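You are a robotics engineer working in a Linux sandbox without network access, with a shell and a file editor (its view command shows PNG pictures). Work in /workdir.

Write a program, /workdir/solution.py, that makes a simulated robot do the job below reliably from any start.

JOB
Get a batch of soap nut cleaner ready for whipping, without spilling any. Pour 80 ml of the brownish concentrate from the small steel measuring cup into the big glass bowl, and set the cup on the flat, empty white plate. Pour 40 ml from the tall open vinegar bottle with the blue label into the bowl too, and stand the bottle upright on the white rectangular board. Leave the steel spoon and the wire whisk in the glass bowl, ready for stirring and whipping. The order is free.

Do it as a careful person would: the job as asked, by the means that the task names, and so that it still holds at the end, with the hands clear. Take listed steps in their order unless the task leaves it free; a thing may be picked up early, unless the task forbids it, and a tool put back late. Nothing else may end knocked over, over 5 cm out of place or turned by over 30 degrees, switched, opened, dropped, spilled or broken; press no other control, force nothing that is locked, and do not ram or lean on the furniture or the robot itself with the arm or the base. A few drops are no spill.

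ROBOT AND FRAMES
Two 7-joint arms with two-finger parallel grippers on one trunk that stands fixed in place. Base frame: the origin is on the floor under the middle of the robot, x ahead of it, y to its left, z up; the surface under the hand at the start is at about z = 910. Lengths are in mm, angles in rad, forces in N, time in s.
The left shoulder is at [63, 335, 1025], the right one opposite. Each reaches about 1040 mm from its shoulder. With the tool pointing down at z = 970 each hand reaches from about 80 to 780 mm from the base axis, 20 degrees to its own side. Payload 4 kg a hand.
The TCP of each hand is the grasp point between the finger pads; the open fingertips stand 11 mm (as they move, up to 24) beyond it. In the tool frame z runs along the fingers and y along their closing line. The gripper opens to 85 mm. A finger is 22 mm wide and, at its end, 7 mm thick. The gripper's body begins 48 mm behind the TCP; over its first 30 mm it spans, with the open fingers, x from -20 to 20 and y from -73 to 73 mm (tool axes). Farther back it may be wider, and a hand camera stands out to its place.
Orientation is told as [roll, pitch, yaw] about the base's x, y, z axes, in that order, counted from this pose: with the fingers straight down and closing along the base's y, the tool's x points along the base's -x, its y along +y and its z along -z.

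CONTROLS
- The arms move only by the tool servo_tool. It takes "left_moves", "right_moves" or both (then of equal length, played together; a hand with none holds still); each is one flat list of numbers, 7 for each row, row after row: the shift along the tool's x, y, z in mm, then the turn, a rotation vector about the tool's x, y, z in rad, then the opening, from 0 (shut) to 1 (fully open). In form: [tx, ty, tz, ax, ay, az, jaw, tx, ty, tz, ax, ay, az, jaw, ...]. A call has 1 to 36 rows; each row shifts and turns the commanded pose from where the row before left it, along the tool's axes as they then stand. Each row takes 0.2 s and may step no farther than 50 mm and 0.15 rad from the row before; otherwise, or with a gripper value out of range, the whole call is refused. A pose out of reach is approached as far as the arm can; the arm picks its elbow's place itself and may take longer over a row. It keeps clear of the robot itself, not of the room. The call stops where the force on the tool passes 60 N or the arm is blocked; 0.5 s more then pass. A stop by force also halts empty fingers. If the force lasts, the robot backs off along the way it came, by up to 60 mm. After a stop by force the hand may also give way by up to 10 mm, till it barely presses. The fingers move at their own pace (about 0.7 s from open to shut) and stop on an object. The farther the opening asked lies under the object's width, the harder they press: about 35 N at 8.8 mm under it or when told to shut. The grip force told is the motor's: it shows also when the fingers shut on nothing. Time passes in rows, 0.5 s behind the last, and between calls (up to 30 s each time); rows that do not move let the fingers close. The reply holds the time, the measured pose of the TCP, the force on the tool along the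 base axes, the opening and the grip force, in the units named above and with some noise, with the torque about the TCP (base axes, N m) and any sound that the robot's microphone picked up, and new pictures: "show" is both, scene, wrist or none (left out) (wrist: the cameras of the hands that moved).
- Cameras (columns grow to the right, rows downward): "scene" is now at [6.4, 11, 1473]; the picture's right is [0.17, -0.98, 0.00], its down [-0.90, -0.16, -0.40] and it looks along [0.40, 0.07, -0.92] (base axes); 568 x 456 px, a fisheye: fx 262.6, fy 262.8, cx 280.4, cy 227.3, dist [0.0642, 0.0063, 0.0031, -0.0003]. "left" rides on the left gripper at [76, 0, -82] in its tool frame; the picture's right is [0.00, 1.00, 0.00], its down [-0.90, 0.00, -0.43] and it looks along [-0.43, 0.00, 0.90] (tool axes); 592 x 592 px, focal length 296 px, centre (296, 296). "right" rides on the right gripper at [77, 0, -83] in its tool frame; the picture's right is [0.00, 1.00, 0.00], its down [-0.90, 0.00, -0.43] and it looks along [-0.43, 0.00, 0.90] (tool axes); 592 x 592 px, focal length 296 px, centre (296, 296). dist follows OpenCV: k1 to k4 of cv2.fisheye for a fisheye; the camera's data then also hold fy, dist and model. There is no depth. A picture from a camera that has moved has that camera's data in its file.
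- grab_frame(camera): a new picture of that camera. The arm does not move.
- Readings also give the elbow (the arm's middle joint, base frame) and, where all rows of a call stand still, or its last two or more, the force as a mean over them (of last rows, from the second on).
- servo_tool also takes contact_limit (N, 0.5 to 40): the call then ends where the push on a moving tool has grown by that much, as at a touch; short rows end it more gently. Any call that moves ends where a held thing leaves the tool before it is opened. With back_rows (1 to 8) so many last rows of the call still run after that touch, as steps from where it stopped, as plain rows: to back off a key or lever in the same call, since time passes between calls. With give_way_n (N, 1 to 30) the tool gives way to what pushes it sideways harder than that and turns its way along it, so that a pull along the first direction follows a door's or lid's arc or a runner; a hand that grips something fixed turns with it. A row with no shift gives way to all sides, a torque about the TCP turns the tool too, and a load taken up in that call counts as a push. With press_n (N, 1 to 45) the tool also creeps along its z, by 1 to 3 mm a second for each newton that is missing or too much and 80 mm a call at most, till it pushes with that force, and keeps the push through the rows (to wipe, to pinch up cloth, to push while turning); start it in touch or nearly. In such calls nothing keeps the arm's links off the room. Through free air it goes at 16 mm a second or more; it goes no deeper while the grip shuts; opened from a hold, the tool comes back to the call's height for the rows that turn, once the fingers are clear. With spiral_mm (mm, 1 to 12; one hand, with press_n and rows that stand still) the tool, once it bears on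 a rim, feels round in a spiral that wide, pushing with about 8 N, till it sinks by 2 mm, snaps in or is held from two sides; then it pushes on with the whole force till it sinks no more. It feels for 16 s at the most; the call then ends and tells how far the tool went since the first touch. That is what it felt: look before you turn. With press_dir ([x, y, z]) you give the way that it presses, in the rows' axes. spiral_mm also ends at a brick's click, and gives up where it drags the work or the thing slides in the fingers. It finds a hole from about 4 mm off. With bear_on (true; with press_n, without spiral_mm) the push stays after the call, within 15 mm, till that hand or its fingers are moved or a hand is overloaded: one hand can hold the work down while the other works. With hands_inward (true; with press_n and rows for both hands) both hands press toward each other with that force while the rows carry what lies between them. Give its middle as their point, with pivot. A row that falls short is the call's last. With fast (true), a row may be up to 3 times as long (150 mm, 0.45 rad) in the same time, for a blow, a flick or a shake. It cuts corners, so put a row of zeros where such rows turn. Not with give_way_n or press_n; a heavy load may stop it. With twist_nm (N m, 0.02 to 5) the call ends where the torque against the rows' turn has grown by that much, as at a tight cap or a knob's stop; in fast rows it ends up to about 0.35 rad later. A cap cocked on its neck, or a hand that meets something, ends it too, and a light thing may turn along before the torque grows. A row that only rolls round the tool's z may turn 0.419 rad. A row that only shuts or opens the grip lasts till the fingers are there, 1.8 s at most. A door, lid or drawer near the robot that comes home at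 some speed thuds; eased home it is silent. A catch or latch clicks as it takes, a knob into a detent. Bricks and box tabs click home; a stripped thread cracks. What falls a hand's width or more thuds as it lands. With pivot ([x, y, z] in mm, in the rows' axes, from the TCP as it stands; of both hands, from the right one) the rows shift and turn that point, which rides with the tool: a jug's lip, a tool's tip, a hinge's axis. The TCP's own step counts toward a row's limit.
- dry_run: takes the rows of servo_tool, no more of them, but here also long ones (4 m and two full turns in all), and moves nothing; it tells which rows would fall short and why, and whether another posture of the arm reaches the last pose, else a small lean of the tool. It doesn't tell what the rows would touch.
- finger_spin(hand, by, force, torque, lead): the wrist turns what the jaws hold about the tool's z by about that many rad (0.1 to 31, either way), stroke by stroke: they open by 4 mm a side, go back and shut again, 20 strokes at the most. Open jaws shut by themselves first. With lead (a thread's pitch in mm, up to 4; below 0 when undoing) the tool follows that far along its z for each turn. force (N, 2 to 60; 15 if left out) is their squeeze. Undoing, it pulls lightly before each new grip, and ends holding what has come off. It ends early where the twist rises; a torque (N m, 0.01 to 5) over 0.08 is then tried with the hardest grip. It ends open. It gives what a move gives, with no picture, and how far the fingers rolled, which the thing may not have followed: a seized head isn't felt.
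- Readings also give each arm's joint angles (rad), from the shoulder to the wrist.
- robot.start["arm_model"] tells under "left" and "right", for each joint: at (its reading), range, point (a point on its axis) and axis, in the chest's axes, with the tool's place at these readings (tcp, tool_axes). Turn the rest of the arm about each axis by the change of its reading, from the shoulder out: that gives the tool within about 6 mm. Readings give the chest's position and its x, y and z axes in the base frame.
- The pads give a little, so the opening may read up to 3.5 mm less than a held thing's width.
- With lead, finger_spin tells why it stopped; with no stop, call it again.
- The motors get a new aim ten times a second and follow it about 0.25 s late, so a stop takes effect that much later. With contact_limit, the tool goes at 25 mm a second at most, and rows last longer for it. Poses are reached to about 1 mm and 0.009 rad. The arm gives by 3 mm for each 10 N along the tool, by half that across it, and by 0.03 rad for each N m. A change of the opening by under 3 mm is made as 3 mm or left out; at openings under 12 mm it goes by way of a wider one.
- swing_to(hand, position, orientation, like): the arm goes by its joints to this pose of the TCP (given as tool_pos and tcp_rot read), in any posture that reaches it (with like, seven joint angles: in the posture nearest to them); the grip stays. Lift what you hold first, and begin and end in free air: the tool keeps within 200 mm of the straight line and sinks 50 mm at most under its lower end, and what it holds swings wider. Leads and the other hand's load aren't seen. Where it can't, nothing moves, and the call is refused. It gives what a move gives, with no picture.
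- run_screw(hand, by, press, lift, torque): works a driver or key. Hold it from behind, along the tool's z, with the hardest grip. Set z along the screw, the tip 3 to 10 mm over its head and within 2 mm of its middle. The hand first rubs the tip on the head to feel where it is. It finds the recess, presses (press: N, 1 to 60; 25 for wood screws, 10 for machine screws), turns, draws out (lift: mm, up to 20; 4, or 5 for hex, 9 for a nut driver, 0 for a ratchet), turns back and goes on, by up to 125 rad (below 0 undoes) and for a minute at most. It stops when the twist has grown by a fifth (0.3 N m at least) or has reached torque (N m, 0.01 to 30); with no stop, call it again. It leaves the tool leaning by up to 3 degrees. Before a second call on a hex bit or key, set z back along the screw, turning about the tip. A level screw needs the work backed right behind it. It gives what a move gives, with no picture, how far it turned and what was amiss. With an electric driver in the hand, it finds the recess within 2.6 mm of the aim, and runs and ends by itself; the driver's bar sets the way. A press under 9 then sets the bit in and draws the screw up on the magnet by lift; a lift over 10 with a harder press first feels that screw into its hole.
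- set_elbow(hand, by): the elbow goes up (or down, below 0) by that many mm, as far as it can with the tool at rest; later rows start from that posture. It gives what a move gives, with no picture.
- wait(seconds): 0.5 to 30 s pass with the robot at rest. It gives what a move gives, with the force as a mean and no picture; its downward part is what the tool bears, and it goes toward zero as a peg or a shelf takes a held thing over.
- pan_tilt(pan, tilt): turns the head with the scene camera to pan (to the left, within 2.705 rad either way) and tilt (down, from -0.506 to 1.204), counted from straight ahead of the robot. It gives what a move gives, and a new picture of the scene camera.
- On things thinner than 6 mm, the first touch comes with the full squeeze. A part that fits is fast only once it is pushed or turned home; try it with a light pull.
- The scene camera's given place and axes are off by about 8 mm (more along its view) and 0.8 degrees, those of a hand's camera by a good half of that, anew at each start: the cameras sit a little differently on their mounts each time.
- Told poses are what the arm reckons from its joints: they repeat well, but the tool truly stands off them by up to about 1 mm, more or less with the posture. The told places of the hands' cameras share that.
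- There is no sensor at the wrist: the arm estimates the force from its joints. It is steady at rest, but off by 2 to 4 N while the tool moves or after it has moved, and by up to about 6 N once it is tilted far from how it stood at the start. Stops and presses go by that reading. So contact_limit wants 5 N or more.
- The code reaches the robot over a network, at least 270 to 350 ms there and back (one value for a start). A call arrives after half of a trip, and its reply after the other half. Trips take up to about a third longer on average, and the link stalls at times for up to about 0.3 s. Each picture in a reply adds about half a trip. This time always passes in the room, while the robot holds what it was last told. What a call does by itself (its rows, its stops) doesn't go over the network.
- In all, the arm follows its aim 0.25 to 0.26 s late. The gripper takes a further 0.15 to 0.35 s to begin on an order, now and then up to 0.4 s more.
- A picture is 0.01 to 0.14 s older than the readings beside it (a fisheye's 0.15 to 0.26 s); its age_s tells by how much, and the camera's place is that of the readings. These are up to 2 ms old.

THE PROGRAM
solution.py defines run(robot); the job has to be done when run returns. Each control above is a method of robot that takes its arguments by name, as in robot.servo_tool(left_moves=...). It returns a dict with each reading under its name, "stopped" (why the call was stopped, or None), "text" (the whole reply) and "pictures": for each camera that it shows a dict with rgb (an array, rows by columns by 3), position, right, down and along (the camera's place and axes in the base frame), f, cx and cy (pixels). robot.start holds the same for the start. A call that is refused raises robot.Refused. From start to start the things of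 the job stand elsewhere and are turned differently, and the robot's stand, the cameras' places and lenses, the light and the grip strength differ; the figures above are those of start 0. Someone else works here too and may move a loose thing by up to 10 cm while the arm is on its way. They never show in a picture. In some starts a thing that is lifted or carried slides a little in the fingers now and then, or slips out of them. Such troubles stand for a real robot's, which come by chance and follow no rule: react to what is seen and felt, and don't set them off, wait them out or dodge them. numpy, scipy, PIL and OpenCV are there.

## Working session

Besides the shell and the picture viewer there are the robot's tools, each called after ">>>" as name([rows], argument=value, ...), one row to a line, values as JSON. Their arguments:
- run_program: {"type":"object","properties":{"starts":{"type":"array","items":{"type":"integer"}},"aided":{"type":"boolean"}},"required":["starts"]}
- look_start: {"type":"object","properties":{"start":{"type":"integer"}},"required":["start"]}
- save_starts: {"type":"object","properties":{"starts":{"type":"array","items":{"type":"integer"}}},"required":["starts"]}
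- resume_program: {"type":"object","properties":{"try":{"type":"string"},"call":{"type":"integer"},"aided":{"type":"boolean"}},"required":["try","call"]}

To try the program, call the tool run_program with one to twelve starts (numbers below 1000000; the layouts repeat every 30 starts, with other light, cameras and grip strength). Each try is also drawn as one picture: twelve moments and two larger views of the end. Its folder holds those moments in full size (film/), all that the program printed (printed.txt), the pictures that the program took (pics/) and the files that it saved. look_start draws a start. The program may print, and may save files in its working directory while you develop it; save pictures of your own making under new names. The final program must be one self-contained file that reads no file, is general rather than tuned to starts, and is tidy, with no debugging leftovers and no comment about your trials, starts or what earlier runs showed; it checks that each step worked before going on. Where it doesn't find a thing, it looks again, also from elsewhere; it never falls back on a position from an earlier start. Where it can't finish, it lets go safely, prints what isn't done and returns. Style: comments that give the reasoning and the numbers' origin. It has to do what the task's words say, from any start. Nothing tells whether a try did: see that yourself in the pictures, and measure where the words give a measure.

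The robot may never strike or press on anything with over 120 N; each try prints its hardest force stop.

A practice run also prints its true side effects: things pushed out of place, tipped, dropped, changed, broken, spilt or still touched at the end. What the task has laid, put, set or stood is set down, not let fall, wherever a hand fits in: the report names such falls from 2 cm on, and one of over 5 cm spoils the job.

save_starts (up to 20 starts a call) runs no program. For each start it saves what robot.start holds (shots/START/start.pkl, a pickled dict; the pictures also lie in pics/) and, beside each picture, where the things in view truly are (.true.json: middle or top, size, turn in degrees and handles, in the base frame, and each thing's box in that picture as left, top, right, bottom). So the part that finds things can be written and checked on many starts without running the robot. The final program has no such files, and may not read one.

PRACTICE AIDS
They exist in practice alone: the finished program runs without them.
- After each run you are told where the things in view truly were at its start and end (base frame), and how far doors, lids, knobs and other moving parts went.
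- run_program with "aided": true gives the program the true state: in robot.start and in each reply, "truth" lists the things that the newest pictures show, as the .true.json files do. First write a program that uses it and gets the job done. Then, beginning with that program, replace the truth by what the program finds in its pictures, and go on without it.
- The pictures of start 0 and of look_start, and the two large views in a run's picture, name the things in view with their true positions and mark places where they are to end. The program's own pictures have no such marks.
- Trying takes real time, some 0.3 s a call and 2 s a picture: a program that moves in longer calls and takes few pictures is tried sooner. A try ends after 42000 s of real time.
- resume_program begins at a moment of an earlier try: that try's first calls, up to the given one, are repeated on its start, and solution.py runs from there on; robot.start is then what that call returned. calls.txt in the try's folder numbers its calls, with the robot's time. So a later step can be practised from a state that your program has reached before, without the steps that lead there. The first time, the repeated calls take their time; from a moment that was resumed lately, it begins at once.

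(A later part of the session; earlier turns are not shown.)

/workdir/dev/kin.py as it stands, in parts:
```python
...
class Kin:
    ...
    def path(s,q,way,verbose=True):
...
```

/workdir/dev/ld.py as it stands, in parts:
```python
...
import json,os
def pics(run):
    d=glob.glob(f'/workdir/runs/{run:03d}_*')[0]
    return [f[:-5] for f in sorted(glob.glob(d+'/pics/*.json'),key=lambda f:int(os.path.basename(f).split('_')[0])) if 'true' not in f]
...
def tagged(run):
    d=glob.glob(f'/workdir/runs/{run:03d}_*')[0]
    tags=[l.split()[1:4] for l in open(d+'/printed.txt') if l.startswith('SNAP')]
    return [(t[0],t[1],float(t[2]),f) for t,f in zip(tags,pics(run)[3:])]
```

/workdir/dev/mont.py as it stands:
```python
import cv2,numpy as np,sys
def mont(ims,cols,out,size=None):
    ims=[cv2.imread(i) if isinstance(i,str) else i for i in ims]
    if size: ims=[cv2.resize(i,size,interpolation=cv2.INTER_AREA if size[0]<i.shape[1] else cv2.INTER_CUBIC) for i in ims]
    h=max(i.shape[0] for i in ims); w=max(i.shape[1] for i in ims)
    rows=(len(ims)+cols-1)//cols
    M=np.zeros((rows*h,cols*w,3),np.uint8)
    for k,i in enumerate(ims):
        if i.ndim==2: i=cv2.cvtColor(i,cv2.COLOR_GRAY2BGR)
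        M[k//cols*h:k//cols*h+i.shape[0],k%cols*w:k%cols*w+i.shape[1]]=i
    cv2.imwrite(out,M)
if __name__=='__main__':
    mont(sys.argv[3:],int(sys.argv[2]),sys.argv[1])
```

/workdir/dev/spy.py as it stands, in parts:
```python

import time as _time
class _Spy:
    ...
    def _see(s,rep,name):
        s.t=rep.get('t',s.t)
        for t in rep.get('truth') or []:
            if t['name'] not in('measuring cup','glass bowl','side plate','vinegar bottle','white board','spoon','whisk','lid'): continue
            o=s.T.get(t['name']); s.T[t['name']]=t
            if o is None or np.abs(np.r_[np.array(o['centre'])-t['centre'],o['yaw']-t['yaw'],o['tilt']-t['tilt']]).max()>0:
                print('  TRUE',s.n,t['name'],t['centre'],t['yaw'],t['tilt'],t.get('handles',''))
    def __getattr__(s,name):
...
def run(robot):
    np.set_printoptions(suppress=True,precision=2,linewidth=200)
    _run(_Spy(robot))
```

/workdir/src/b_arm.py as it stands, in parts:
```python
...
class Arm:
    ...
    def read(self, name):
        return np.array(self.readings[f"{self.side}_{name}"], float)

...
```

>>> run_program(starts=[1,3,4,8,11,16], aided=true)

```text
start 1: the program ran to its end; ended at 112 s after 52 calls; force stops 0; side effects: none; picture: runs/007_start1/film.png
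truly, at the start (base frame, mm): measuring cup middle [300.0, -142.0, 936.0], turned -90.0 degrees; glass bowl middle [585.0, 100.0, 970.0], turned -90.0 degrees; side plate middle [287.0, -455.0, 920.0], turned 85.0 degrees; vinegar bottle middle [234.0, 11.0, 1026.0], turned 26.0 degrees; white board middle [585.0, 100.0, 914.0], turned -88.0 degrees; spoon middle [358.0, 298.0, 919.0], turned 73.0 degrees; whisk middle [230.0, 280.0, 937.0], turned -90.0 degrees; whipping disc middle [447.0, -143.0, 942.0], turned to -0.0 degrees (shut 0.0, open 360.0); blender foot middle [524.0, -143.0, 941.0], turned -90.0 degrees; lid middle [370.0, 450.0, 919.0], turned -90.0 degrees
truly, at the end (base frame, mm): measuring cup middle [300.0, -142.0, 936.0], turned -90.0 degrees; glass bowl middle [585.0, 100.0, 970.0], turned -90.0 degrees; side plate middle [287.0, -455.0, 920.0], turned 85.0 degrees; vinegar bottle middle [234.0, 11.0, 1026.0], turned 26.0 degrees; white board middle [585.0, 100.0, 914.0], turned -88.0 degrees; spoon middle [640.0, 99.0, 986.0], turned 179.0 degrees; whisk middle [592.0, 147.0, 1009.0], turned -110.0 degrees; paper towel middle [555.0, 434.0, 914.0], its own corners [[435.0, 534.0, 910.0], [447.0, 323.0, 914.0], [672.0, 334.0, 911.0], [659.0, 553.0, 910.0]], 96% lying open; spray bottle trigger middle [756.0, 510.0, 1090.0], turned to -0.0 degrees (shut 0.0, open 20.0); concentrate jar lid middle [845.0, 325.0, 1059.0], turned -90.0 degrees; soap nut middle [491.0, -415.0, 923.0], turned -90.0 degrees; soap nut middle [501.0, -441.0, 922.0], turned -90.0 degrees; soap nut middle [503.0, -402.0, 923.0], turned -90.0 degrees; soap nut middle [511.0, -423.0, 923.0], turned -90.0 degrees; soap nut middle [525.0, -400.0, 923.0], turned -90.0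 degrees; lid middle [370.0, 450.0, 919.0], turned -90.0 degrees
truly, parts that move: whipping disc turns from 0 (shut) to 360 (open) degrees: -0 at the start, -0 to -0 on the way, -0 at the end; blender high speed button slides from 0 (shut) to 3 (open) mm: -0 at the start, -0 to -0 on the way, -0 at the end; spray bottle trigger turns from 0 (shut) to 20 (open) degrees: -0 at the start, -0 to -0 on the way, -0 at the end; top drawer slides from 0 (shut) to 635 (open) mm: 0 at the start, 0 to 0 on the way, 0 at the end; second drawer slides from 0 (shut) to 635 (open) mm: 0 at the start, 0 to 0 on the way, 0 at the end; blender low speed button slides from 0 (shut) to 3 (open) mm: -0 at the start, -0 to -0 on the way, -0 at the end
eal=115 servo_tool left [229.3, 376.3, 1025.5] q[-1.95, 0.58, -2.32, 2.15, 0.43, 1.42, 1.05] F[0.3, -1.7, 1.2] T[0.28, -0.04, 0.01] gap 85.3  
CALL 38 t=85.9 real=116 grab_frame left
SNAP left whisk 85.9
CALL 39 t=88.6 real=118 servo_tool left [229.6, 375.8, 1026.0] q[-1.95, 0.58, -2.31, 2.15, 0.42, 1.42, 1.05] F[0.8, -2.4, 0.4] T[0.4, 0.06, 0.01] gap 45.1  
CALL 40 t=90.5 real=120 servo_tool left [229.9, 376.3, 936.4] q[-1.84, 0.51, -2.04, 2.38, 0.52, 1.07, 1.04] F[-1.3, -0.3, 3.1] T[0.04, -0.18, 0.11] gap 45.1  
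CALL 41 t=90.5 real=121 grab_frame left
SNAP left atwhisk 90.5
CALL 42 t=93.2 real=124 servo_tool left [230.1, 376.3, 936.7] q[-1.84, 0.51, -2.04, 2.38, 0.53, 1.07, 1.04] F[-1.1, -0.2, 3.1] T[0.01, -0.18, 0.11] gap 20.4  
  TRUE 42 whisk [231.0, 280.0, 937.0] -91.0 0 [[230.0, 360.0, 924.0]]
CALL 43 t=97.5 real=130 servo_tool left [622.1, 236.8, 1119.9] q[-0.56, 0.39, -1.16, 1.59, 0.87, 0.91, 1.16] F[-1.7, -0.6, -2.8] T[0.05, -0.17, 0.33] gap 20.4  
  TRUE 43 whisk [591.0, 150.0, 1093.0] -111.0 38 [[624.0, 222.0, 1105.0]]
CALL 44 t=97.5 real=131 grab_frame left
  TRUE 44 whisk [590.0, 150.0, 1093.0] -111.0 38 [[624.0, 223.0, 1105.0]]
SNAP left heldwhisk 97.5
CALL 45 t=99.7 real=133 servo_tool left [618.5, 229.8, 1081.1] q[-0.23, 0.39, -0.93, 1.76, 1.25, 0.98, 0.84] F[-0.7, -2.9, 0.0] T[0.04, 0.3, 0.49] gap 20.4  
  TRUE 45 whisk [591.0, 154.0, 1029.0] -111.0 46 [[622.0, 220.0, 1064.0]]
CALL 46 t=101.8 real=136 servo_tool left [619.9, 230.7, 1060.6] q[-0.21, 0.41, -0.91, 1.8, 1.3, 0.95, 0.77] F[0.2, 0.6, 3.7] T[-0.39, 0.27, 0.34] gap 20.4  
  TRUE 46 whisk [592.0, 154.0, 1010.0] -111.0 46 [[624.0, 221.0, 1043.0]]
CALL 47 t=101.8 real=138 grab_frame left
SNAP left inwhisk 101.8
CALL 48 t=105.0 real=143 servo_tool left [620.0, 230.3, 1060.2] q[-0.21, 0.41, -0.91, 1.8, 1.3, 0.94, 0.77] F[-1.3, -1.5, 0.2] T[-0.15, 0.15, 0.21] gap 40.3  
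  TRUE 48 whisk [592.0, 147.0, 1009.0] -110.0 49 [[625.0, 216.0, 1039.0]]
CALL 49 t=106.7 real=145 servo_tool left [619.1, 229.1, 1119.3] q[-0.25, 0.35, -0.95, 1.67, 1.15, 1.01, 0.96] F[-0.4, -3.3, -2.4] T[0.23, -0.12, 0.44] gap 40.3  
CALL 50 t=108.9 real=147 servo_tool left [619.1, 228.8, 1118.8] q[-0.25, 0.35, -0.95, 1.67, 1.15, 1.01, 0.96] F[-0.5, -3.4, -2.3] T[0.23, -0.12, 0.45] gap 84.8  
CALL 51 t=108.9 real=148 grab_frame left
SNAP left leftwhisk 108.9
CALL 52 t=111.5 real=150 servo_tool left [519.0, 268.3, 1238.8] q[-0.61, -0.13, -0.93, 1.61, 0.45, 0.97, 1.62] F[-0.7, -2.2, -2.3] T[0.27, -0.23, 0.4] gap 84.8

start 3: the program ran to its end; ended at 127 s after 53 calls; force stops 0; side effects: none; picture: runs/007_start3/film.png
truly, at the start (base frame, mm): measuring cup middle [350.0, -142.0, 936.0], turned -90.0 degrees; glass bowl middle [635.0, 100.0, 970.0], turned -90.0 degrees; side plate middle [350.0, -280.0, 920.0], turned -90.0 degrees; vinegar bottle middle [288.0, 207.0, 1026.0], turned 117.0 degrees; white board middle [635.0, 100.0, 914.0], turned -88.0 degrees; spoon middle [426.0, 225.0, 919.0], turned -89.0 degrees; whisk middle [300.0, 434.0, 937.0], turned 113.0 degrees; whipping disc middle [497.0, -143.0, 942.0], turned to -0.0 degrees (shut 0.0, open 360.0); blender foot middle [574.0, -143.0, 941.0], turned -90.0 degrees; lid middle [420.0, 450.0, 919.0], turned -90.0 degrees
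truly, at the end (base frame, mm): measuring cup middle [350.0, -142.0, 936.0], turned -90.0 degrees; glass bowl middle [635.0, 100.0, 970.0], turned -90.0 degrees; side plate middle [350.0, -280.0, 920.0], turned -90.0 degrees; vinegar bottle middle [288.0, 207.0, 1026.0], turned 117.0 degrees; white board middle [635.0, 100.0, 914.0], turned -88.0 degrees; spoon middle [693.0, 98.0, 987.0], turned -179.0 degrees; whisk middle [644.0, 146.0, 1009.0], turned -109.0 degrees; paper towel middle [605.0, 434.0, 914.0], its own corners [[485.0, 534.0, 910.0], [497.0, 323.0, 914.0], [722.0, 334.0, 911.0], [709.0, 553.0, 910.0]], 96% lying open; spray bottle trigger middle [806.0, 510.0, 1090.0], turned to -0.0 degrees (shut 0.0, open 20.0); concentrate jar lid middle [895.0, 325.0, 1059.0], turned -90.0 degrees; lid middle [420.0, 450.0, 919.0], turned -90.0 degrees; spray bottle middle [810.0, 480.0, 1022.0], turned -82.0 degrees; soap nut middle [541.0, -415.0, 923.0], turned -90.0 degrees; foam jar lid middle [890.0, 200.0, 989.0], turned -90.0 degrees; soap nut middle [551.0, -441.0, 922.0], turned -90.0 degrees; soap nut middle [553.0, -402.0, 923.0], turned -90.0 degrees
truly, parts that move: whipping disc turns from 0 (shut) to 360 (open) degrees: -0 at the start, -0 to -0 on the way, -0 at the end; top drawer slides from 0 (shut) to 635 (open) mm: 0 at the start, 0 to 0 on the way, 0 at the end; spray bottle trigger turns from 0 (shut) to 20 (open) degrees: -0 at the start, -0 to -0 on the way, -0 at the end; second drawer slides from 0 (shut) to 635 (open) mm: 0 at the start, 0 to 0 on the way, 0 at the end; blender high speed button slides from 0 (shut) to 3 (open) mm: -0 at the start, -0 to -0 on the way, -0 at the end; blender low speed button slides from 0 (shut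) to 3 (open) mm: -0 at the start, -0 to -0 on the way, -0 at the end
21, -0.22, -1.91, 2.15, -0.26, 0.94, -1.52] F[-0.8, -0.6, 1.8] T[0.07, -0.39, -0.2] gap 45.2  
CALL 41 t=101.5 real=123 grab_frame left
SNAP left atwhisk 101.5
CALL 42 t=104.0 real=125 servo_tool left [336.2, 346.4, 936.0] q[-2.21, -0.22, -1.91, 2.15, -0.26, 0.93, -1.52] F[-1.0, -0.8, 1.8] T[0.05, -0.36, -0.2] gap 20.3  
  TRUE 42 whisk [298.0, 433.0, 937.0] 112.0 0 [[331.0, 360.0, 924.0]]
CALL 43 t=112.0 real=135 servo_tool left [483.9, 281.4, 1094.7] q[-2.44, -0.27, -2.31, 1.47, -0.2, 1.38, 2.07] F[-1.9, 1.0, -0.8] T[-0.26, -0.18, -0.04] gap 20.3  
  TRUE 43 whisk [451.0, 192.0, 1091.0] -111.0 6 [[480.0, 268.0, 1082.0]]
CALL 44 t=113.8 real=137 servo_tool left [672.5, 237.6, 1118.5] q[-2.42, -0.39, -2.35, 1.46, -0.31, 0.75, 2.11] F[0.3, -0.2, -1.7] T[-0.04, -0.09, -0.07] gap 20.3  
  TRUE 44 whisk [642.0, 152.0, 1092.0] -110.0 38 [[675.0, 225.0, 1105.0]]
CALL 45 t=113.8 real=138 grab_frame left
  TRUE 45 whisk [642.0, 151.0, 1093.0] -110.0 38 [[675.0, 224.0, 1106.0]]
SNAP left heldwhisk 113.8
CALL 46 t=115.6 real=140 servo_tool left [668.7, 229.2, 1080.6] q[-2.14, -0.49, -2.16, 1.62, -0.04, 0.5, 1.9] F[-0.5, 0.3, -1.0] T[-0.12, -0.12, -0.09] gap 20.3  
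  TRUE 46 whisk [642.0, 154.0, 1030.0] -111.0 46 [[673.0, 220.0, 1065.0]]
CALL 47 t=118.0 real=144 servo_tool left [669.6, 229.1, 1059.5] q[-2.16, -0.51, -2.18, 1.66, -0.06, 0.44, 1.9] F[1.1, -1.1, 0.4] T[0.0, 0.01, 0.07] gap 20.3 stopped in row 6 (left hand): the force on the tool changed by as much as was asked; the commanded pose now lies on the row's line, as far along as the tool got 
  TRUE 47 whisk [642.0, 153.0, 1010.0] -111.0 46 [[674.0, 220.0, 1044.0]]
CALL 48 t=118.0 real=146 grab_frame left
SNAP left inwhisk 118.0
CALL 49 t=120.4 real=150 servo_tool left [668.8, 228.2, 1060.1] q[-2.14, -0.52, -2.17, 1.66, -0.05, 0.45, 1.89] F[1.0, 1.7, -1.4] T[-0.07, -0.31, -0.31] gap 40.3  
  TRUE 49 whisk [644.0, 146.0, 1009.0] -109.0 50 [[675.0, 215.0, 1039.0]]
CALL 50 t=122.0 real=153 servo_tool left [668.4, 227.8, 1119.9] q[-2.12, -0.46, -2.13, 1.53, -0.02, 0.62, 1.91] F[0.2, -0.8, -0.7] T[0.05, -0.09, -0.04] gap 40.3  
CALL 51 t=124.2 real=155 servo_tool left [668.5, 227.9, 1119.6] q[-2.12, -0.46, -2.13, 1.53, -0.02, 0.61, 1.91] F[0.2, -0.7, -0.6] T[0.03, -0.08, -0.05] gap 85.3  
CALL 52 t=124.2 real=155 grab_frame left
SNAP left leftwhisk 124.2
CALL 53 t=126.5 real=157 servo_tool left [568.3, 265.9, 1239.1] q[-1.62, -0.12, -1.84, 1.51, 0.39, 0.92, 1.72] F[1.6, -0.6, 0.3] T[-0.02, 0.22, -0.12] gap 85.3

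start 4: the program ran to its end; ended at 119 s after 52 calls; force stops 0; side effects: none; picture: runs/007_start4/film.png
truly, at the start (base frame, mm): measuring cup middle [350.0, -192.0, 936.0], turned -90.0 degrees; glass bowl middle [635.0, 50.0, 970.0], turned -90.0 degrees; side plate middle [370.0, -446.0, 920.0], turned -168.0 degrees; vinegar bottle middle [381.0, -38.0, 1026.0], turned -59.0 degrees; white board middle [635.0, 50.0, 914.0], turned -88.0 degrees; spoon middle [363.0, 166.0, 919.0], turned -94.0 degrees; whisk middle [264.0, 196.0, 937.0], turned 86.0 degrees; whipping disc middle [497.0, -193.0, 942.0], turned to -0.0 degrees (shut 0.0, open 360.0); blender foot middle [574.0, -193.0, 941.0], turned -90.0 degrees; lid middle [420.0, 400.0, 919.0], turned -90.0 degrees
truly, at the end (base frame, mm): measuring cup middle [350.0, -192.0, 936.0], turned -90.0 degrees; glass bowl middle [635.0, 50.0, 970.0], turned -90.0 degrees; side plate middle [370.0, -446.0, 920.0], turned -168.0 degrees; vinegar bottle middle [381.0, -38.0, 1026.0], turned -59.0 degrees; white board middle [635.0, 50.0, 914.0], turned -88.0 degrees; spoon middle [692.0, 50.0, 987.0], turned -180.0 degrees; whisk middle [644.0, 96.0, 1009.0], turned -109.0 degrees; paper towel middle [605.0, 384.0, 914.0], its own corners [[485.0, 484.0, 910.0], [497.0, 273.0, 914.0], [722.0, 284.0, 911.0], [709.0, 503.0, 910.0]], 96% lying open; concentrate jar lid middle [895.0, 275.0, 1059.0], turned -90.0 degrees; lid middle [420.0, 400.0, 919.0], turned -90.0 degrees; spray bottle middle [810.0, 430.0, 1022.0], turned -82.0 degrees; soap nut middle [541.0, -465.0, 923.0], turned -90.0 degrees; foam jar lid middle [890.0, 150.0, 989.0], turned -90.0 degrees; soap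 nut middle [553.0, -452.0, 923.0], turned -90.0 degrees; shampoo bottle cap middle [905.0, 40.0, 1058.0], turned -90.0 degrees; soap nut middle [561.0, -473.0, 923.0], turned -90.0 degrees
truly, parts that move: whipping disc turns from 0 (shut) to 360 (open) degrees: -0 at the start, -0 to -0 on the way, -0 at the end; blender high speed button slides from 0 (shut) to 3 (open) mm: -0 at the start, -0 to -0 on the way, -0 at the end; top drawer slides from 0 (shut) to 635 (open) mm: 0 at the start, 0 to 0 on the way, 0 at the end; spray bottle trigger turns from 0 (shut) to 20 (open) degrees: -0 at the start, -0 to -0 on the way, -0 at the end; second drawer slides from 0 (shut) to 635 (open) mm: 0 at the start, 0 to 0 on the way, 0 at the end; blender low speed button slides from 0 (shut) to 3 (open) mm: -0 at the start, -0 to -0 on the way, -0 at the end
 servo_tool left [258.8, 100.8, 1026.0] q[-1.12, -0.15, -1.77, 1.88, -0.15, 1.23, 1.03] F[2.1, -0.2, 1.0] T[0.12, 0.31, 0.0] gap 85.2  
CALL 38 t=90.1 real=107 grab_frame left
SNAP left whisk 90.1
CALL 39 t=92.7 real=109 servo_tool left [258.2, 101.0, 1025.9] q[-1.11, -0.14, -1.77, 1.88, -0.15, 1.23, 1.02] F[-0.2, -1.1, 1.0] T[0.16, -0.03, -0.02] gap 45.2  
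CALL 40 t=94.7 real=110 servo_tool left [258.4, 101.2, 935.7] q[-1.35, -0.32, -1.9, 2.09, -0.37, 0.98, 1.29] F[1.3, -0.5, 1.4] T[0.1, 0.16, 0.07] gap 45.2  
CALL 41 t=94.7 real=111 grab_frame left
SNAP left atwhisk 94.7
CALL 42 t=97.3 real=113 servo_tool left [258.3, 101.1, 936.3] q[-1.35, -0.32, -1.9, 2.09, -0.37, 0.98, 1.28] F[1.2, -1.2, 1.4] T[0.15, 0.23, 0.05] gap 20.4  
  TRUE 42 whisk [263.0, 196.0, 937.0] 86.0 0 [[260.0, 116.0, 924.0]]
CALL 43 t=105.1 real=124 servo_tool left [672.6, 188.2, 1119.6] q[-2.08, -0.82, -1.47, 1.4, -1.11, 1.16, -0.65] F[1.7, 1.7, 0.3] T[-0.11, 0.29, -0.13] gap 20.4  
  TRUE 43 whisk [642.0, 103.0, 1094.0] -111.0 38 [[675.0, 176.0, 1106.0]]
CALL 44 t=105.1 real=125 grab_frame left
  TRUE 44 whisk [642.0, 102.0, 1094.0] -111.0 38 [[676.0, 175.0, 1106.0]]
SNAP left heldwhisk 105.1
CALL 45 t=107.3 real=128 servo_tool left [669.8, 179.3, 1081.6] q[-1.91, -1.0, -1.39, 1.54, -1.09, 0.93, -0.6] F[1.5, -1.1, 1.5] T[0.19, 0.36, 0.16] gap 20.4  
  TRUE 45 whisk [643.0, 104.0, 1032.0] -111.0 47 [[674.0, 171.0, 1066.0]]
CALL 46 t=109.3 real=131 servo_tool left [669.9, 179.3, 1059.3] q[-1.91, -1.02, -1.42, 1.58, -1.13, 0.88, -0.58] F[3.9, 1.8, 4.0] T[0.02, 0.8, 0.21] gap 20.4  
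  TRUE 46 whisk [643.0, 104.0, 1010.0] -110.0 46 [[674.0, 171.0, 1043.0]]
CALL 47 t=109.3 real=132 grab_frame left
SNAP left inwhisk 109.3
CALL 48 t=111.9 real=135 servo_tool left [669.7, 178.9, 1058.6] q[-1.91, -1.02, -1.42, 1.58, -1.12, 0.88, -0.58] F[3.1, -0.3, 2.2] T[0.06, 0.61, 0.31] gap 40.4  
  TRUE 48 whisk [644.0, 96.0, 1009.0] -109.0 50 [[675.0, 165.0, 1039.0]]
CALL 49 t=113.6 real=137 servo_tool left [669.6, 179.3, 1119.0] q[-1.92, -0.96, -1.35, 1.46, -1.03, 1.0, -0.64] F[4.8, -1.0, 1.6] T[0.1, 0.68, 0.18] gap 40.4  
CALL 50 t=115.9 real=139 servo_tool left [669.7, 179.4, 1119.2] q[-1.92, -0.96, -1.35, 1.46, -1.03, 1.0, -0.64] F[4.7, -1.1, 1.9] T[0.09, 0.69, 0.19] gap 84.8  
CALL 51 t=115.9 real=140 grab_frame left
SNAP left leftwhisk 115.9
CALL 52 t=118.3 real=141 servo_tool left [569.4, 219.5, 1238.1] q[-1.71, -0.78, -1.06, 1.46, -0.84, 1.2, -0.6] F[3.6, 1.0, 1.0] T[0.07, 0.54, -0.08] gap 84.8

start 8: the program ran to its end; ended at 117 s after 53 calls; force stops 0; side effects: none; picture: runs/007_start8/film.png
truly, at the start (base frame, mm): measuring cup middle [350.0, -192.0, 936.0], turned -90.0 degrees; glass bowl middle [635.0, 50.0, 970.0], turned -90.0 degrees; side plate middle [372.0, -445.0, 920.0], turned -104.0 degrees; vinegar bottle middle [408.0, 137.0, 1026.0], turned 140.0 degrees; white board middle [635.0, 50.0, 914.0], turned -88.0 degrees; spoon middle [383.0, 240.0, 919.0], turned 0.0 degrees; whisk middle [280.0, 230.0, 937.0], turned -90.0 degrees; whipping disc middle [497.0, -193.0, 942.0], turned to -0.0 degrees (shut 0.0, open 360.0); blender foot middle [574.0, -193.0, 941.0], turned -90.0 degrees; lid middle [420.0, 400.0, 919.0], turned -90.0 degrees
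truly, at the end (base frame, mm): measuring cup middle [350.0, -192.0, 936.0], turned -90.0 degrees; glass bowl middle [635.0, 50.0, 970.0], turned -90.0 degrees; side plate middle [372.0, -445.0, 920.0], turned -104.0 degrees; vinegar bottle middle [408.0, 137.0, 1026.0], turned 140.0 degrees; white board middle [635.0, 50.0, 914.0], turned -88.0 degrees; spoon middle [692.0, 48.0, 987.0], turned 180.0 degrees; whisk middle [282.0, 238.0, 937.0], turned -92.0 degrees; paper towel middle [605.0, 384.0, 914.0], its own corners [[485.0, 484.0, 910.0], [497.0, 273.0, 914.0], [722.0, 284.0, 911.0], [709.0, 503.0, 910.0]], 96% lying open; spray bottle trigger middle [806.0, 460.0, 1090.0], turned to -0.0 degrees (shut 0.0, open 20.0); concentrate jar lid middle [895.0, 275.0, 1059.0], turned -90.0 degrees; lid middle [420.0, 400.0, 919.0], turned -90.0 degrees; spray bottle middle [810.0, 430.0, 1022.0], turned -82.0 degrees; soap nut middle [541.0, -465.0, 923.0], turned -90.0 degrees; foam jar lid middle [890.0, 150.0, 989.0], turned -90.0 degrees; soap nut middle [553.0, -452.0, 923.0], turned -90.0 degrees; shampoo bottle cap middle [905.0, 40.0, 1058.0], turned -90.0 degrees
truly, parts that move: whipping disc turns from 0 (shut) to 360 (open) degrees: -0 at the start, -0 to -0 on the way, -0 at the end; blender high speed button slides from 0 (shut) to 3 (open) mm: -0 at the start, -0 to -0 on the way, -0 at the end; top drawer slides from 0 (shut) to 635 (open) mm: 0 at the start, 0 to 0 on the way, 0 at the end; spray bottle trigger turns from 0 (shut) to 20 (open) degrees: -0 at the start, -0 to -0 on the way, -0 at the end; second drawer slides from 0 (shut) to 635 (open) mm: 0 at the start, 0 to 0 on the way, 0 at the end; blender low speed button slides from 0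 (shut) to 3 (open) mm: -0 at the start, -0 to -0 on the way, -0 at the end
-2.09, 0.37, -2.57, 1.46, 0.26, 1.87, -1.97] F[1.9, -0.5, 0.5] T[0.12, 0.24, -0.07] gap 85.1  
CALL 38 t=92.2 real=112 servo_tool left [279.3, 325.5, 1025.9] q[-2.05, 0.27, -2.26, 2.07, 0.22, 1.26, -1.87] F[0.1, -0.7, 1.3] T[0.04, -0.13, 0.01] gap 85.1  
CALL 39 t=92.2 real=113 grab_frame left
SNAP left whisk 92.2
CALL 40 t=94.8 real=115 servo_tool left [278.9, 325.4, 1025.6] q[-2.05, 0.28, -2.26, 2.07, 0.22, 1.26, -1.87] F[-0.4, -0.8, 0.1] T[0.04, -0.14, 0.17] gap 45.3  
CALL 41 t=96.7 real=116 servo_tool left [279.2, 324.9, 935.9] q[-1.96, 0.07, -1.97, 2.29, 0.09, 0.88, -1.64] F[0.1, -0.8, 1.6] T[0.05, -0.12, -0.01] gap 45.3  
CALL 42 t=96.7 real=117 grab_frame left
SNAP left atwhisk 96.7
CALL 43 t=99.2 real=120 servo_tool left [279.4, 324.9, 936.1] q[-1.96, 0.07, -1.97, 2.29, 0.09, 0.88, -1.64] F[0.1, -1.3, 2.2] T[0.11, -0.11, -0.03] gap 20.5  
  TRUE 43 whisk [281.0, 230.0, 937.0] -90.0 0 [[280.0, 310.0, 924.0]]
CALL 44 t=100.8 real=122 servo_tool left [279.1, 324.6, 1082.6] q[-2.06, 0.32, -2.35, 1.92, 0.23, 1.45, -1.91] F[-0.9, 0.6, -0.1] T[-0.15, -0.11, -0.25] gap 0.0 stopped in row 4 (left hand): the held thing left the tool; the commanded pose is now the measured one 
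  TRUE 44 whisk [284.0, 238.0, 937.0] -92.0 3 [[284.0, 318.0, 924.0]]
CALL 45 t=100.8 real=122 grab_frame left
  TRUE 45 whisk [282.0, 238.0, 937.0] -92.0 0 [[284.0, 318.0, 924.0]]
SNAP left heldwhisk 100.8
CALL 46 t=106.5 real=128 servo_tool left [669.7, 178.0, 1080.9] q[-2.15, -0.5, -2.32, 1.55, 0.21, 0.57, -1.53] F[0.1, -0.2, 0.7] T[-0.08, 0.2, -0.16] gap 0.0  
CALL 47 t=108.5 real=131 servo_tool left [669.1, 178.2, 1058.4] q[-2.16, -0.52, -2.33, 1.6, 0.22, 0.51, -1.57] F[0.7, -0.9, 1.6] T[0.08, 0.22, 0.23] gap 0.0  
CALL 48 t=108.5 real=131 grab_frame left
SNAP left inwhisk 108.5
CALL 49 t=111.0 real=133 servo_tool left [669.1, 178.1, 1058.6] q[-2.16, -0.52, -2.33, 1.6, 0.22, 0.51, -1.57] F[0.8, -0.9, 1.7] T[0.07, 0.23, 0.24] gap 40.0  
CALL 50 t=112.6 real=135 servo_tool left [668.8, 178.9, 1118.6] q[-2.17, -0.45, -2.35, 1.47, 0.22, 0.67, -1.5] F[0.2, -1.3, -0.1] T[0.14, -0.13, -0.12] gap 40.0  
CALL 51 t=114.8 real=137 servo_tool left [668.9, 178.8, 1118.4] q[-2.17, -0.45, -2.34, 1.47, 0.22, 0.67, -1.5] F[0.2, -1.3, -0.2] T[0.15, -0.14, -0.13] gap 85.1  
CALL 52 t=114.8 real=137 grab_frame left
SNAP left leftwhisk 114.8
CALL 53 t=117.2 real=139 servo_tool left [569.2, 219.0, 1238.4] q[-1.88, -0.13, -2.24, 1.46, 0.47, 0.99, -1.56] F[1.9, 0.6, 0.6] T[0.04, 0.07, -0.15] gap 85.1

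start 11: the program ran to its end; ended at 120 s after 52 calls; force stops 0; side effects: vinegar tipped; spilled 16 ml or g; spilled 16 ml, and the words allow no drop; something was spilt; picture: runs/007_start11/film.png
truly, at the start (base frame, mm): measuring cup middle [400.0, -142.0, 936.0], turned -90.0 degrees; glass bowl middle [685.0, 100.0, 970.0], turned -90.0 degrees; side plate middle [369.0, -416.0, 920.0], turned -29.0 degrees; vinegar bottle middle [327.0, 218.0, 1026.0], turned 83.0 degrees; white board middle [685.0, 100.0, 914.0], turned -88.0 degrees; spoon middle [465.0, 206.0, 919.0], turned 63.0 degrees; whisk middle [387.0, 378.0, 937.0], turned -180.0 degrees; whipping disc middle [547.0, -143.0, 942.0], turned to -0.0 degrees (shut 0.0, open 360.0); blender foot middle [624.0, -143.0, 941.0], turned -90.0 degrees
truly, at the end (base frame, mm): measuring cup middle [401.0, -146.0, 936.0], turned -89.0 degrees; glass bowl middle [685.0, 100.0, 970.0], turned -90.0 degrees; side plate middle [369.0, -416.0, 920.0], turned -29.0 degrees; vinegar bottle middle [311.0, 24.0, 943.0], turned -144.0 degrees; white board middle [685.0, 100.0, 914.0], turned -88.0 degrees; spoon middle [390.0, 186.0, 919.0], turned 54.0 degrees; whisk middle [694.0, 147.0, 1009.0], turned -110.0 degrees; paper towel middle [655.0, 434.0, 914.0], its own corners [[535.0, 534.0, 910.0], [547.0, 323.0, 914.0], [772.0, 334.0, 911.0], [759.0, 553.0, 910.0]], 96% lying open; spray bottle trigger middle [856.0, 510.0, 1090.0], turned to -0.0 degrees (shut 0.0, open 20.0); concentrate jar lid middle [945.0, 325.0, 1059.0], turned -90.0 degrees; lid middle [470.0, 450.0, 919.0], turned -90.0 degrees; spray bottle middle [860.0, 480.0, 1022.0], turned -82.0 degrees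; foam jar lid middle [940.0, 200.0, 989.0], turned -90.0 degrees; shampoo bottle cap middle [955.0, 90.0, 1058.0], turned -90.0 degrees; concentrate jar middle [945.0, 325.0, 986.0], turned -90.0 degrees; soap nut middle [591.0, -415.0, 923.0], turned -90.0 degrees
truly, parts that move: whipping disc turns from 0 (shut) to 360 (open) degrees: -0 at the start, -0 to -0 on the way, -0 at the end; top drawer slides from 0 (shut) to 635 (open) mm: 0 at the start, 0 to 0 on the way, 0 at the end; second drawer slides from 0 (shut) to 635 (open) mm: 0 at the start, 0 to 0 on the way, 0 at the end; blender high speed button slides from 0 (shut) to 3 (open) mm: -0 at the start, -0 to -0 on the way, -0 at the end; spray bottle trigger turns from 0 (shut) to 20 (open) degrees: -0 at the start, -0 to -0 on the way, -0 at the end
9 t=95.5 real=117 servo_tool left [481.9, 377.0, 1026.8] q[-0.84, 0.54, -1.18, 1.54, 0.51, 1.39, -0.36] F[-0.5, -1.5, 0.4] T[0.41, -0.25, -0.25] gap 45.2  
CALL 40 t=97.4 real=119 servo_tool left [482.9, 376.1, 936.4] q[-0.8, 0.64, -1.09, 1.72, 0.61, 1.16, -0.46] F[1.3, -0.8, 1.1] T[0.15, 0.14, -0.1] gap 45.2  
CALL 41 t=97.4 real=120 grab_frame left
SNAP left atwhisk 97.4
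CALL 42 t=99.9 real=123 servo_tool left [482.4, 376.8, 937.1] q[-0.8, 0.64, -1.09, 1.72, 0.61, 1.16, -0.46] F[1.1, -0.2, 0.5] T[0.09, 0.06, -0.18] gap 20.4  
  TRUE 42 whisk [387.0, 376.0, 937.0] 179.0 0 [[467.0, 377.0, 924.0]]
CALL 43 t=105.4 real=145 servo_tool left [721.6, 235.8, 1121.5] q[-0.23, 0.51, -0.74, 1.29, 0.73, 0.9, -1.76] F[0.9, 0.5, -0.1] T[-0.01, 0.13, -0.21] gap 20.4  
  TRUE 43 measuring cup [401.0, -146.0, 936.0] -89.0 0 [[402.0, -195.0, 960.0]]
  TRUE 43 vinegar bottle [311.0, 24.0, 943.0] -144.0 89 
  TRUE 43 spoon [390.0, 186.0, 919.0] 54.0 0 [[375.0, 165.0, 918.0]]
  TRUE 43 whisk [690.0, 150.0, 1095.0] -111.0 39 [[724.0, 222.0, 1107.0]]
CALL 44 t=105.4 real=148 grab_frame left
  TRUE 44 whisk [690.0, 150.0, 1096.0] -111.0 39 [[724.0, 222.0, 1107.0]]
SNAP left heldwhisk 105.4
CALL 45 t=107.5 real=152 servo_tool left [718.2, 226.8, 1083.9] q[0.04, 0.5, -0.52, 1.47, 1.1, 0.86, -2.06] F[0.4, 0.3, -1.0] T[-0.05, 0.02, -0.25] gap 20.4  
  TRUE 45 whisk [691.0, 151.0, 1033.0] -111.0 47 [[723.0, 218.0, 1067.0]]
CALL 46 t=109.7 real=156 servo_tool left [719.0, 227.7, 1061.2] q[0.04, 0.51, -0.49, 1.51, 1.14, 0.81, -2.13] F[2.1, 1.3, 1.8] T[-0.23, 0.45, -0.06] gap 20.4  
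  TRUE 46 whisk [692.0, 152.0, 1011.0] -111.0 46 [[723.0, 218.0, 1044.0]]
CALL 47 t=109.7 real=158 grab_frame left
SNAP left inwhisk 109.7
CALL 48 t=112.4 real=163 servo_tool left [718.8, 226.3, 1061.0] q[0.05, 0.52, -0.49, 1.51, 1.14, 0.82, -2.13] F[0.3, 0.6, 0.9] T[-0.43, 0.18, -0.18] gap 40.5  
  TRUE 48 whisk [694.0, 147.0, 1009.0] -110.0 51 [[726.0, 215.0, 1039.0]]
CALL 49 t=114.1 real=167 servo_tool left [718.3, 227.2, 1120.8] q[0.02, 0.48, -0.56, 1.38, 1.03, 0.93, -1.96] F[0.7, -2.2, 0.1] T[-0.07, 0.01, 0.08] gap 40.5  
CALL 50 t=116.4 real=170 servo_tool left [718.3, 227.2, 1120.8] q[0.02, 0.48, -0.56, 1.38, 1.03, 0.93, -1.96] F[0.6, -2.4, 0.1] T[-0.06, 0.02, 0.08] gap 84.8  
CALL 51 t=116.4 real=172 grab_frame left
SNAP left leftwhisk 116.4
CALL 52 t=119.7 real=176 servo_tool left [618.9, 267.7, 1239.3] q[-0.16, 0.17, -0.63, 1.4, 0.72, 1.05, -1.66] F[0.4, -1.6, 1.0] T[-0.04, 0.24, -0.04] gap 85.2

start 16: the program ran to its end; ended at 108 s after 52 calls; force stops 0; side effects: none; picture: runs/007_start16/film.png
truly, at the start (base frame, mm): measuring cup middle [300.0, -142.0, 936.0], turned -90.0 degrees; glass bowl middle [585.0, 100.0, 970.0], turned -90.0 degrees; side plate middle [283.0, -395.0, 920.0], turned 88.0 degrees; vinegar bottle middle [219.0, 119.0, 1026.0], turned 122.0 degrees; white board middle [585.0, 100.0, 914.0], turned -88.0 degrees; spoon middle [354.0, 246.0, 919.0], turned 117.0 degrees; whisk middle [219.0, 504.0, 937.0], turned -83.0 degrees; whipping disc middle [447.0, -143.0, 942.0], turned to -0.0 degrees (shut 0.0, open 360.0); blender foot middle [524.0, -143.0, 941.0], turned -90.0 degrees; lid middle [370.0, 450.0, 919.0], turned -90.0 degrees
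truly, at the end (base frame, mm): measuring cup middle [300.0, -142.0, 936.0], turned -90.0 degrees; glass bowl middle [585.0, 100.0, 970.0], turned -90.0 degrees; side plate middle [283.0, -395.0, 920.0], turned 88.0 degrees; vinegar bottle middle [219.0, 119.0, 1026.0], turned 122.0 degrees; white board middle [585.0, 100.0, 914.0], turned -88.0 degrees; spoon middle [639.0, 98.0, 986.0], turned 179.0 degrees; whisk middle [596.0, 143.0, 1009.0], turned -106.0 degrees; paper towel middle [555.0, 434.0, 914.0], its own corners [[435.0, 534.0, 910.0], [447.0, 323.0, 914.0], [672.0, 334.0, 911.0], [659.0, 553.0, 910.0]], 96% lying open; soap nut middle [491.0, -415.0, 923.0], turned -90.0 degrees; concentrate jar lid middle [845.0, 325.0, 1059.0], turned -90.0 degrees; soap nut middle [501.0, -441.0, 922.0], turned -90.0 degrees; soap nut middle [503.0, -402.0, 923.0], turned -90.0 degrees; soap nut middle [511.0, -423.0, 923.0], turned -90.0 degrees; soap nut middle [525.0, -400.0, 923.0], turned -90.0 degrees; lid middle [370.0, 450.0, 919.0], turned -90.0 degrees; soap nut middle [526.0, -448.0, 922.0], turned -90.0 degrees
truly, parts that move: whipping disc turns from 0 (shut) to 360 (open) degrees: -0 at the start, -0 to -0 on the way, -0 at the end; top drawer slides from 0 (shut) to 635 (open) mm: 0 at the start, 0 to 0 on the way, 0 at the end; kitchen scale tare button slides from 0 (shut) to 2 (open) mm: -0 at the start, -0 to -0 on the way, -0 at the end; spray bottle trigger turns from 0 (shut) to 20 (open) degrees: -0 at the start, -0 to -0 on the way, -0 at the end; second drawer slides from 0 (shut) to 635 (open) mm: 0 at the start, 0 to 0 on the way, 0 at the end; blender low speed button slides from 0 (shut) to 3 (open) mm: -0 at the start, -0 to -0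 on the way, -0 at the end
8.3, 1026.4] q[-2.27, 0.49, -1.69, 1.88, 0.5, 1.35, -1.25] F[-1.0, -0.6, 0.2] T[0.29, -0.1, 0.25] gap 45.2  
CALL 40 t=88.5 real=117 servo_tool left [208.5, 598.5, 935.9] q[-2.1, 0.56, -1.47, 2.07, 0.64, 1.1, -1.37] F[-0.3, -0.5, -0.8] T[0.23, 0.05, 0.24] gap 45.2  
CALL 41 t=88.5 real=118 grab_frame left
SNAP left atwhisk 88.5
CALL 42 t=90.9 real=120 servo_tool left [208.1, 598.6, 936.3] q[-2.11, 0.56, -1.48, 2.07, 0.64, 1.1, -1.37] F[-1.1, -0.5, -0.1] T[0.28, -0.08, 0.19] gap 20.4  
  TRUE 42 whisk [220.0, 504.0, 937.0] -84.0 0 [[209.0, 583.0, 924.0]]
CALL 43 t=95.9 real=127 servo_tool left [623.8, 238.2, 1119.1] q[-2.15, -0.32, -2.08, 1.6, -0.35, 0.71, -1.0] F[-1.6, -3.4, -1.4] T[0.48, -0.38, 0.43] gap 20.4  
  TRUE 43 whisk [594.0, 153.0, 1089.0] -109.0 42 [[626.0, 226.0, 1104.0]]
CALL 44 t=95.9 real=127 grab_frame left
SNAP left heldwhisk 95.9
CALL 45 t=97.7 real=130 servo_tool left [621.3, 230.6, 1080.5] q[-1.89, -0.49, -1.89, 1.75, -0.18, 0.48, -1.13] F[-0.2, -1.4, -2.6] T[0.27, -0.25, 0.11] gap 20.4  
  TRUE 45 whisk [595.0, 156.0, 1027.0] -110.0 50 [[625.0, 222.0, 1063.0]]
CALL 46 t=100.0 real=134 servo_tool left [621.4, 229.8, 1060.8] q[-1.91, -0.51, -1.92, 1.79, -0.21, 0.42, -1.12] F[0.1, -1.8, 0.7] T[0.09, -0.17, 0.34] gap 20.4 stopped in row 6 (left hand): the force on the tool changed by as much as was asked; the commanded pose now lies on the row's line, as far along as the tool got 
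  TRUE 46 spoon [639.0, 98.0, 986.0] 179.0 43 [[659.0, 98.0, 1003.0]]
  TRUE 46 whisk [594.0, 155.0, 1009.0] -110.0 49 [[625.0, 221.0, 1044.0]]
CALL 47 t=100.0 real=135 grab_frame left
  TRUE 47 whisk [594.0, 155.0, 1010.0] -110.0 49 [[625.0, 222.0, 1044.0]]
SNAP left inwhisk 100.0
CALL 48 t=102.2 real=138 servo_tool left [621.1, 230.4, 1061.1] q[-1.91, -0.52, -1.92, 1.79, -0.21, 0.42, -1.13] F[-0.8, -1.9, -0.5] T[0.35, -0.37, 0.36] gap 40.0  
  TRUE 48 whisk [596.0, 143.0, 1009.0] -106.0 50 [[624.0, 214.0, 1038.0]]
CALL 49 t=103.8 real=140 servo_tool left [620.5, 229.7, 1121.2] q[-1.84, -0.47, -1.82, 1.66, -0.17, 0.6, -1.12] F[-1.9, -1.3, -0.9] T[0.31, -0.54, -0.06] gap 40.0  
CALL 50 t=106.0 real=143 servo_tool left [621.0, 229.9, 1121.4] q[-1.85, -0.47, -1.82, 1.66, -0.17, 0.6, -1.12] F[-2.6, -0.1, -0.1] T[0.17, -0.5, -0.12] gap 85.2  
CALL 51 t=106.0 real=143 grab_frame left
SNAP left leftwhisk 106.0
CALL 52 t=108.2 real=146 servo_tool left [519.1, 267.5, 1238.4] q[-1.1, -0.31, -1.13, 1.61, 0.05, 0.9, -1.18] F[1.3, 0.8, -0.7] T[-0.06, -0.25, 0.0] gap 85.2
```

```bash
cd /workdir; for r in runs/007*; do echo $r $(ls -l --time-style=full-iso $r/ | awk '{print substr($7,1,8),$9}' | grep -E "solution|printed"); done; grep -E "TRUE [1-9][0-9]* spoon|left the tool" runs/007_start11/printed.txt | cut -c1-220;  grep -E "TRUE [1-9][0-9]* spoon|CALL (2[4-9]|3[01]) " runs/007_start16/printed.txt | sed 's/q\[[^]]*\]//' | cut -c1-160; for s in 1 3 4 8 11 16; do echo $s $(grep -E "TRUE ([1-9]|1[0-9]|2[0-2]) " runs/007_start$s/printed.txt); done
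sed -i "s/^import time as _time/import time as _time\n_log=open('log.txt','w',buffering=1)\ndef dbg(*a): print(*a,file=_log)/; s/print('  TRUE'/dbg('  TRUE'/; s/print(f\"CALL/dbg(f\"CALL/" dev/spy.py
python3 - <<'E'
import sys; sys.path.insert(0,'dev')
s=open('dev/ld.py').read()
s=s.replace("d=glob.glob(f'/workdir/runs/{run:03d}_*')[0]","d=rundir(run)").replace("def pics(run)","def rundir(run): return glob.glob(f'/workdir/runs/{run:03d}_*')[0] if isinstance(run,int) else f'/workdir/runs/{run[0]:03d}_start{run[1]}'\ndef pics(run)")
open('dev/ld.py','w').write(s)
from ld import *
g=lambda s,t:[f+'.png' for cc,tt,_,f in tagged((7,s)) if tt==t]
mont(g(3,'survey')+g(8,'spoon')+g(8,'atspoon')+g(16,'heldspoon')+g(16,'leftspoon')+g(4,'whisk')+g(4,'heldwhisk')+g(16,'heldwhisk')+g(16,'leftwhisk'),4,'v/a.png',(460,460))
E
```

```text
runs/007_start1 09:44:04 printed.txt 09:41:33 solution.py
runs/007_start11 09:44:51 printed.txt 09:41:54 solution.py
runs/007_start16 09:43:59 printed.txt 09:41:33 solution.py
runs/007_start3 09:44:11 printed.txt 09:41:33 solution.py
runs/007_start4 09:44:16 printed.txt 09:41:54 solution.py
runs/007_start8 09:43:51 printed.txt 09:41:31 solution.py
  TRUE 23 spoon [391.0, 186.0, 919.0] 54.0 0 [[375.0, 164.0, 918.0]]
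  TRUE 24 spoon [391.0, 186.0, 919.0] 54.0 1 [[375.0, 164.0, 918.0]]
  TRUE 25 spoon [391.0, 186.0, 919.0] 54.0 0 [[375.0, 164.0, 918.0]]
  TRUE 43 spoon [390.0, 186.0, 919.0] 54.0 0 [[375.0, 165.0, 918.0]]
CALL 24 t=57.0 real=74 grab_frame left
CALL 25 t=59.4 real=77 servo_tool left [363.2, 228.9, 935.5]  F[0.2, -0.6, 0.0] T[0.11, 0.09, 0.1] gap 9.2  
CALL 26 t=64.5 real=86 servo_tool left [644.0, 98.9, 1095.1]  F[-1.4, -0.4, -2.2] T[0.16, -0.18, 0.14] gap 9.2  
  TRUE 26 spoon [631.0, 99.0, 1073.0] -180.0 18 [[656.0, 99.0, 1081.0]]
CALL 27 t=64.5 real=87 grab_frame left
  TRUE 27 spoon [631.0, 99.0, 1074.0] -180.0 18 [[656.0, 99.0, 1082.0]]
CALL 28 t=66.5 real=89 servo_tool left [646.2, 99.3, 1034.3]  F[0.3, -1.5, -2.8] T[0.22, -0.5, 0.36] gap 9.2  
  TRUE 28 spoon [640.0, 100.0, 1009.0] -180.0 37 [[662.0, 100.0, 1025.0]]
CALL 29 t=68.9 real=93 servo_tool left [645.6, 99.0, 1013.0]  F[-2.3, -2.7, 0.8] T[0.41, -0.37, 0.49] gap 9.2 stopped in row 6 (left hand): the force on the too
  TRUE 29 spoon [642.0, 99.0, 986.0] -180.0 41 [[662.0, 100.0, 1003.0]]
CALL 30 t=68.9 real=94 grab_frame left
CALL 31 t=71.3 real=98 servo_tool left [645.8, 99.0, 1013.0]  F[-2.1, -2.8, 0.3] T[0.41, -0.39, 0.48] gap 40.4  
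  TRUE 46 spoon [639.0, 98.0, 986.0] 179.0 43 [[659.0, 98.0, 1003.0]]
1
3
4
8
11 TRUE 1 lid [470.0, 450.0, 919.0] -90.0 0
16
```

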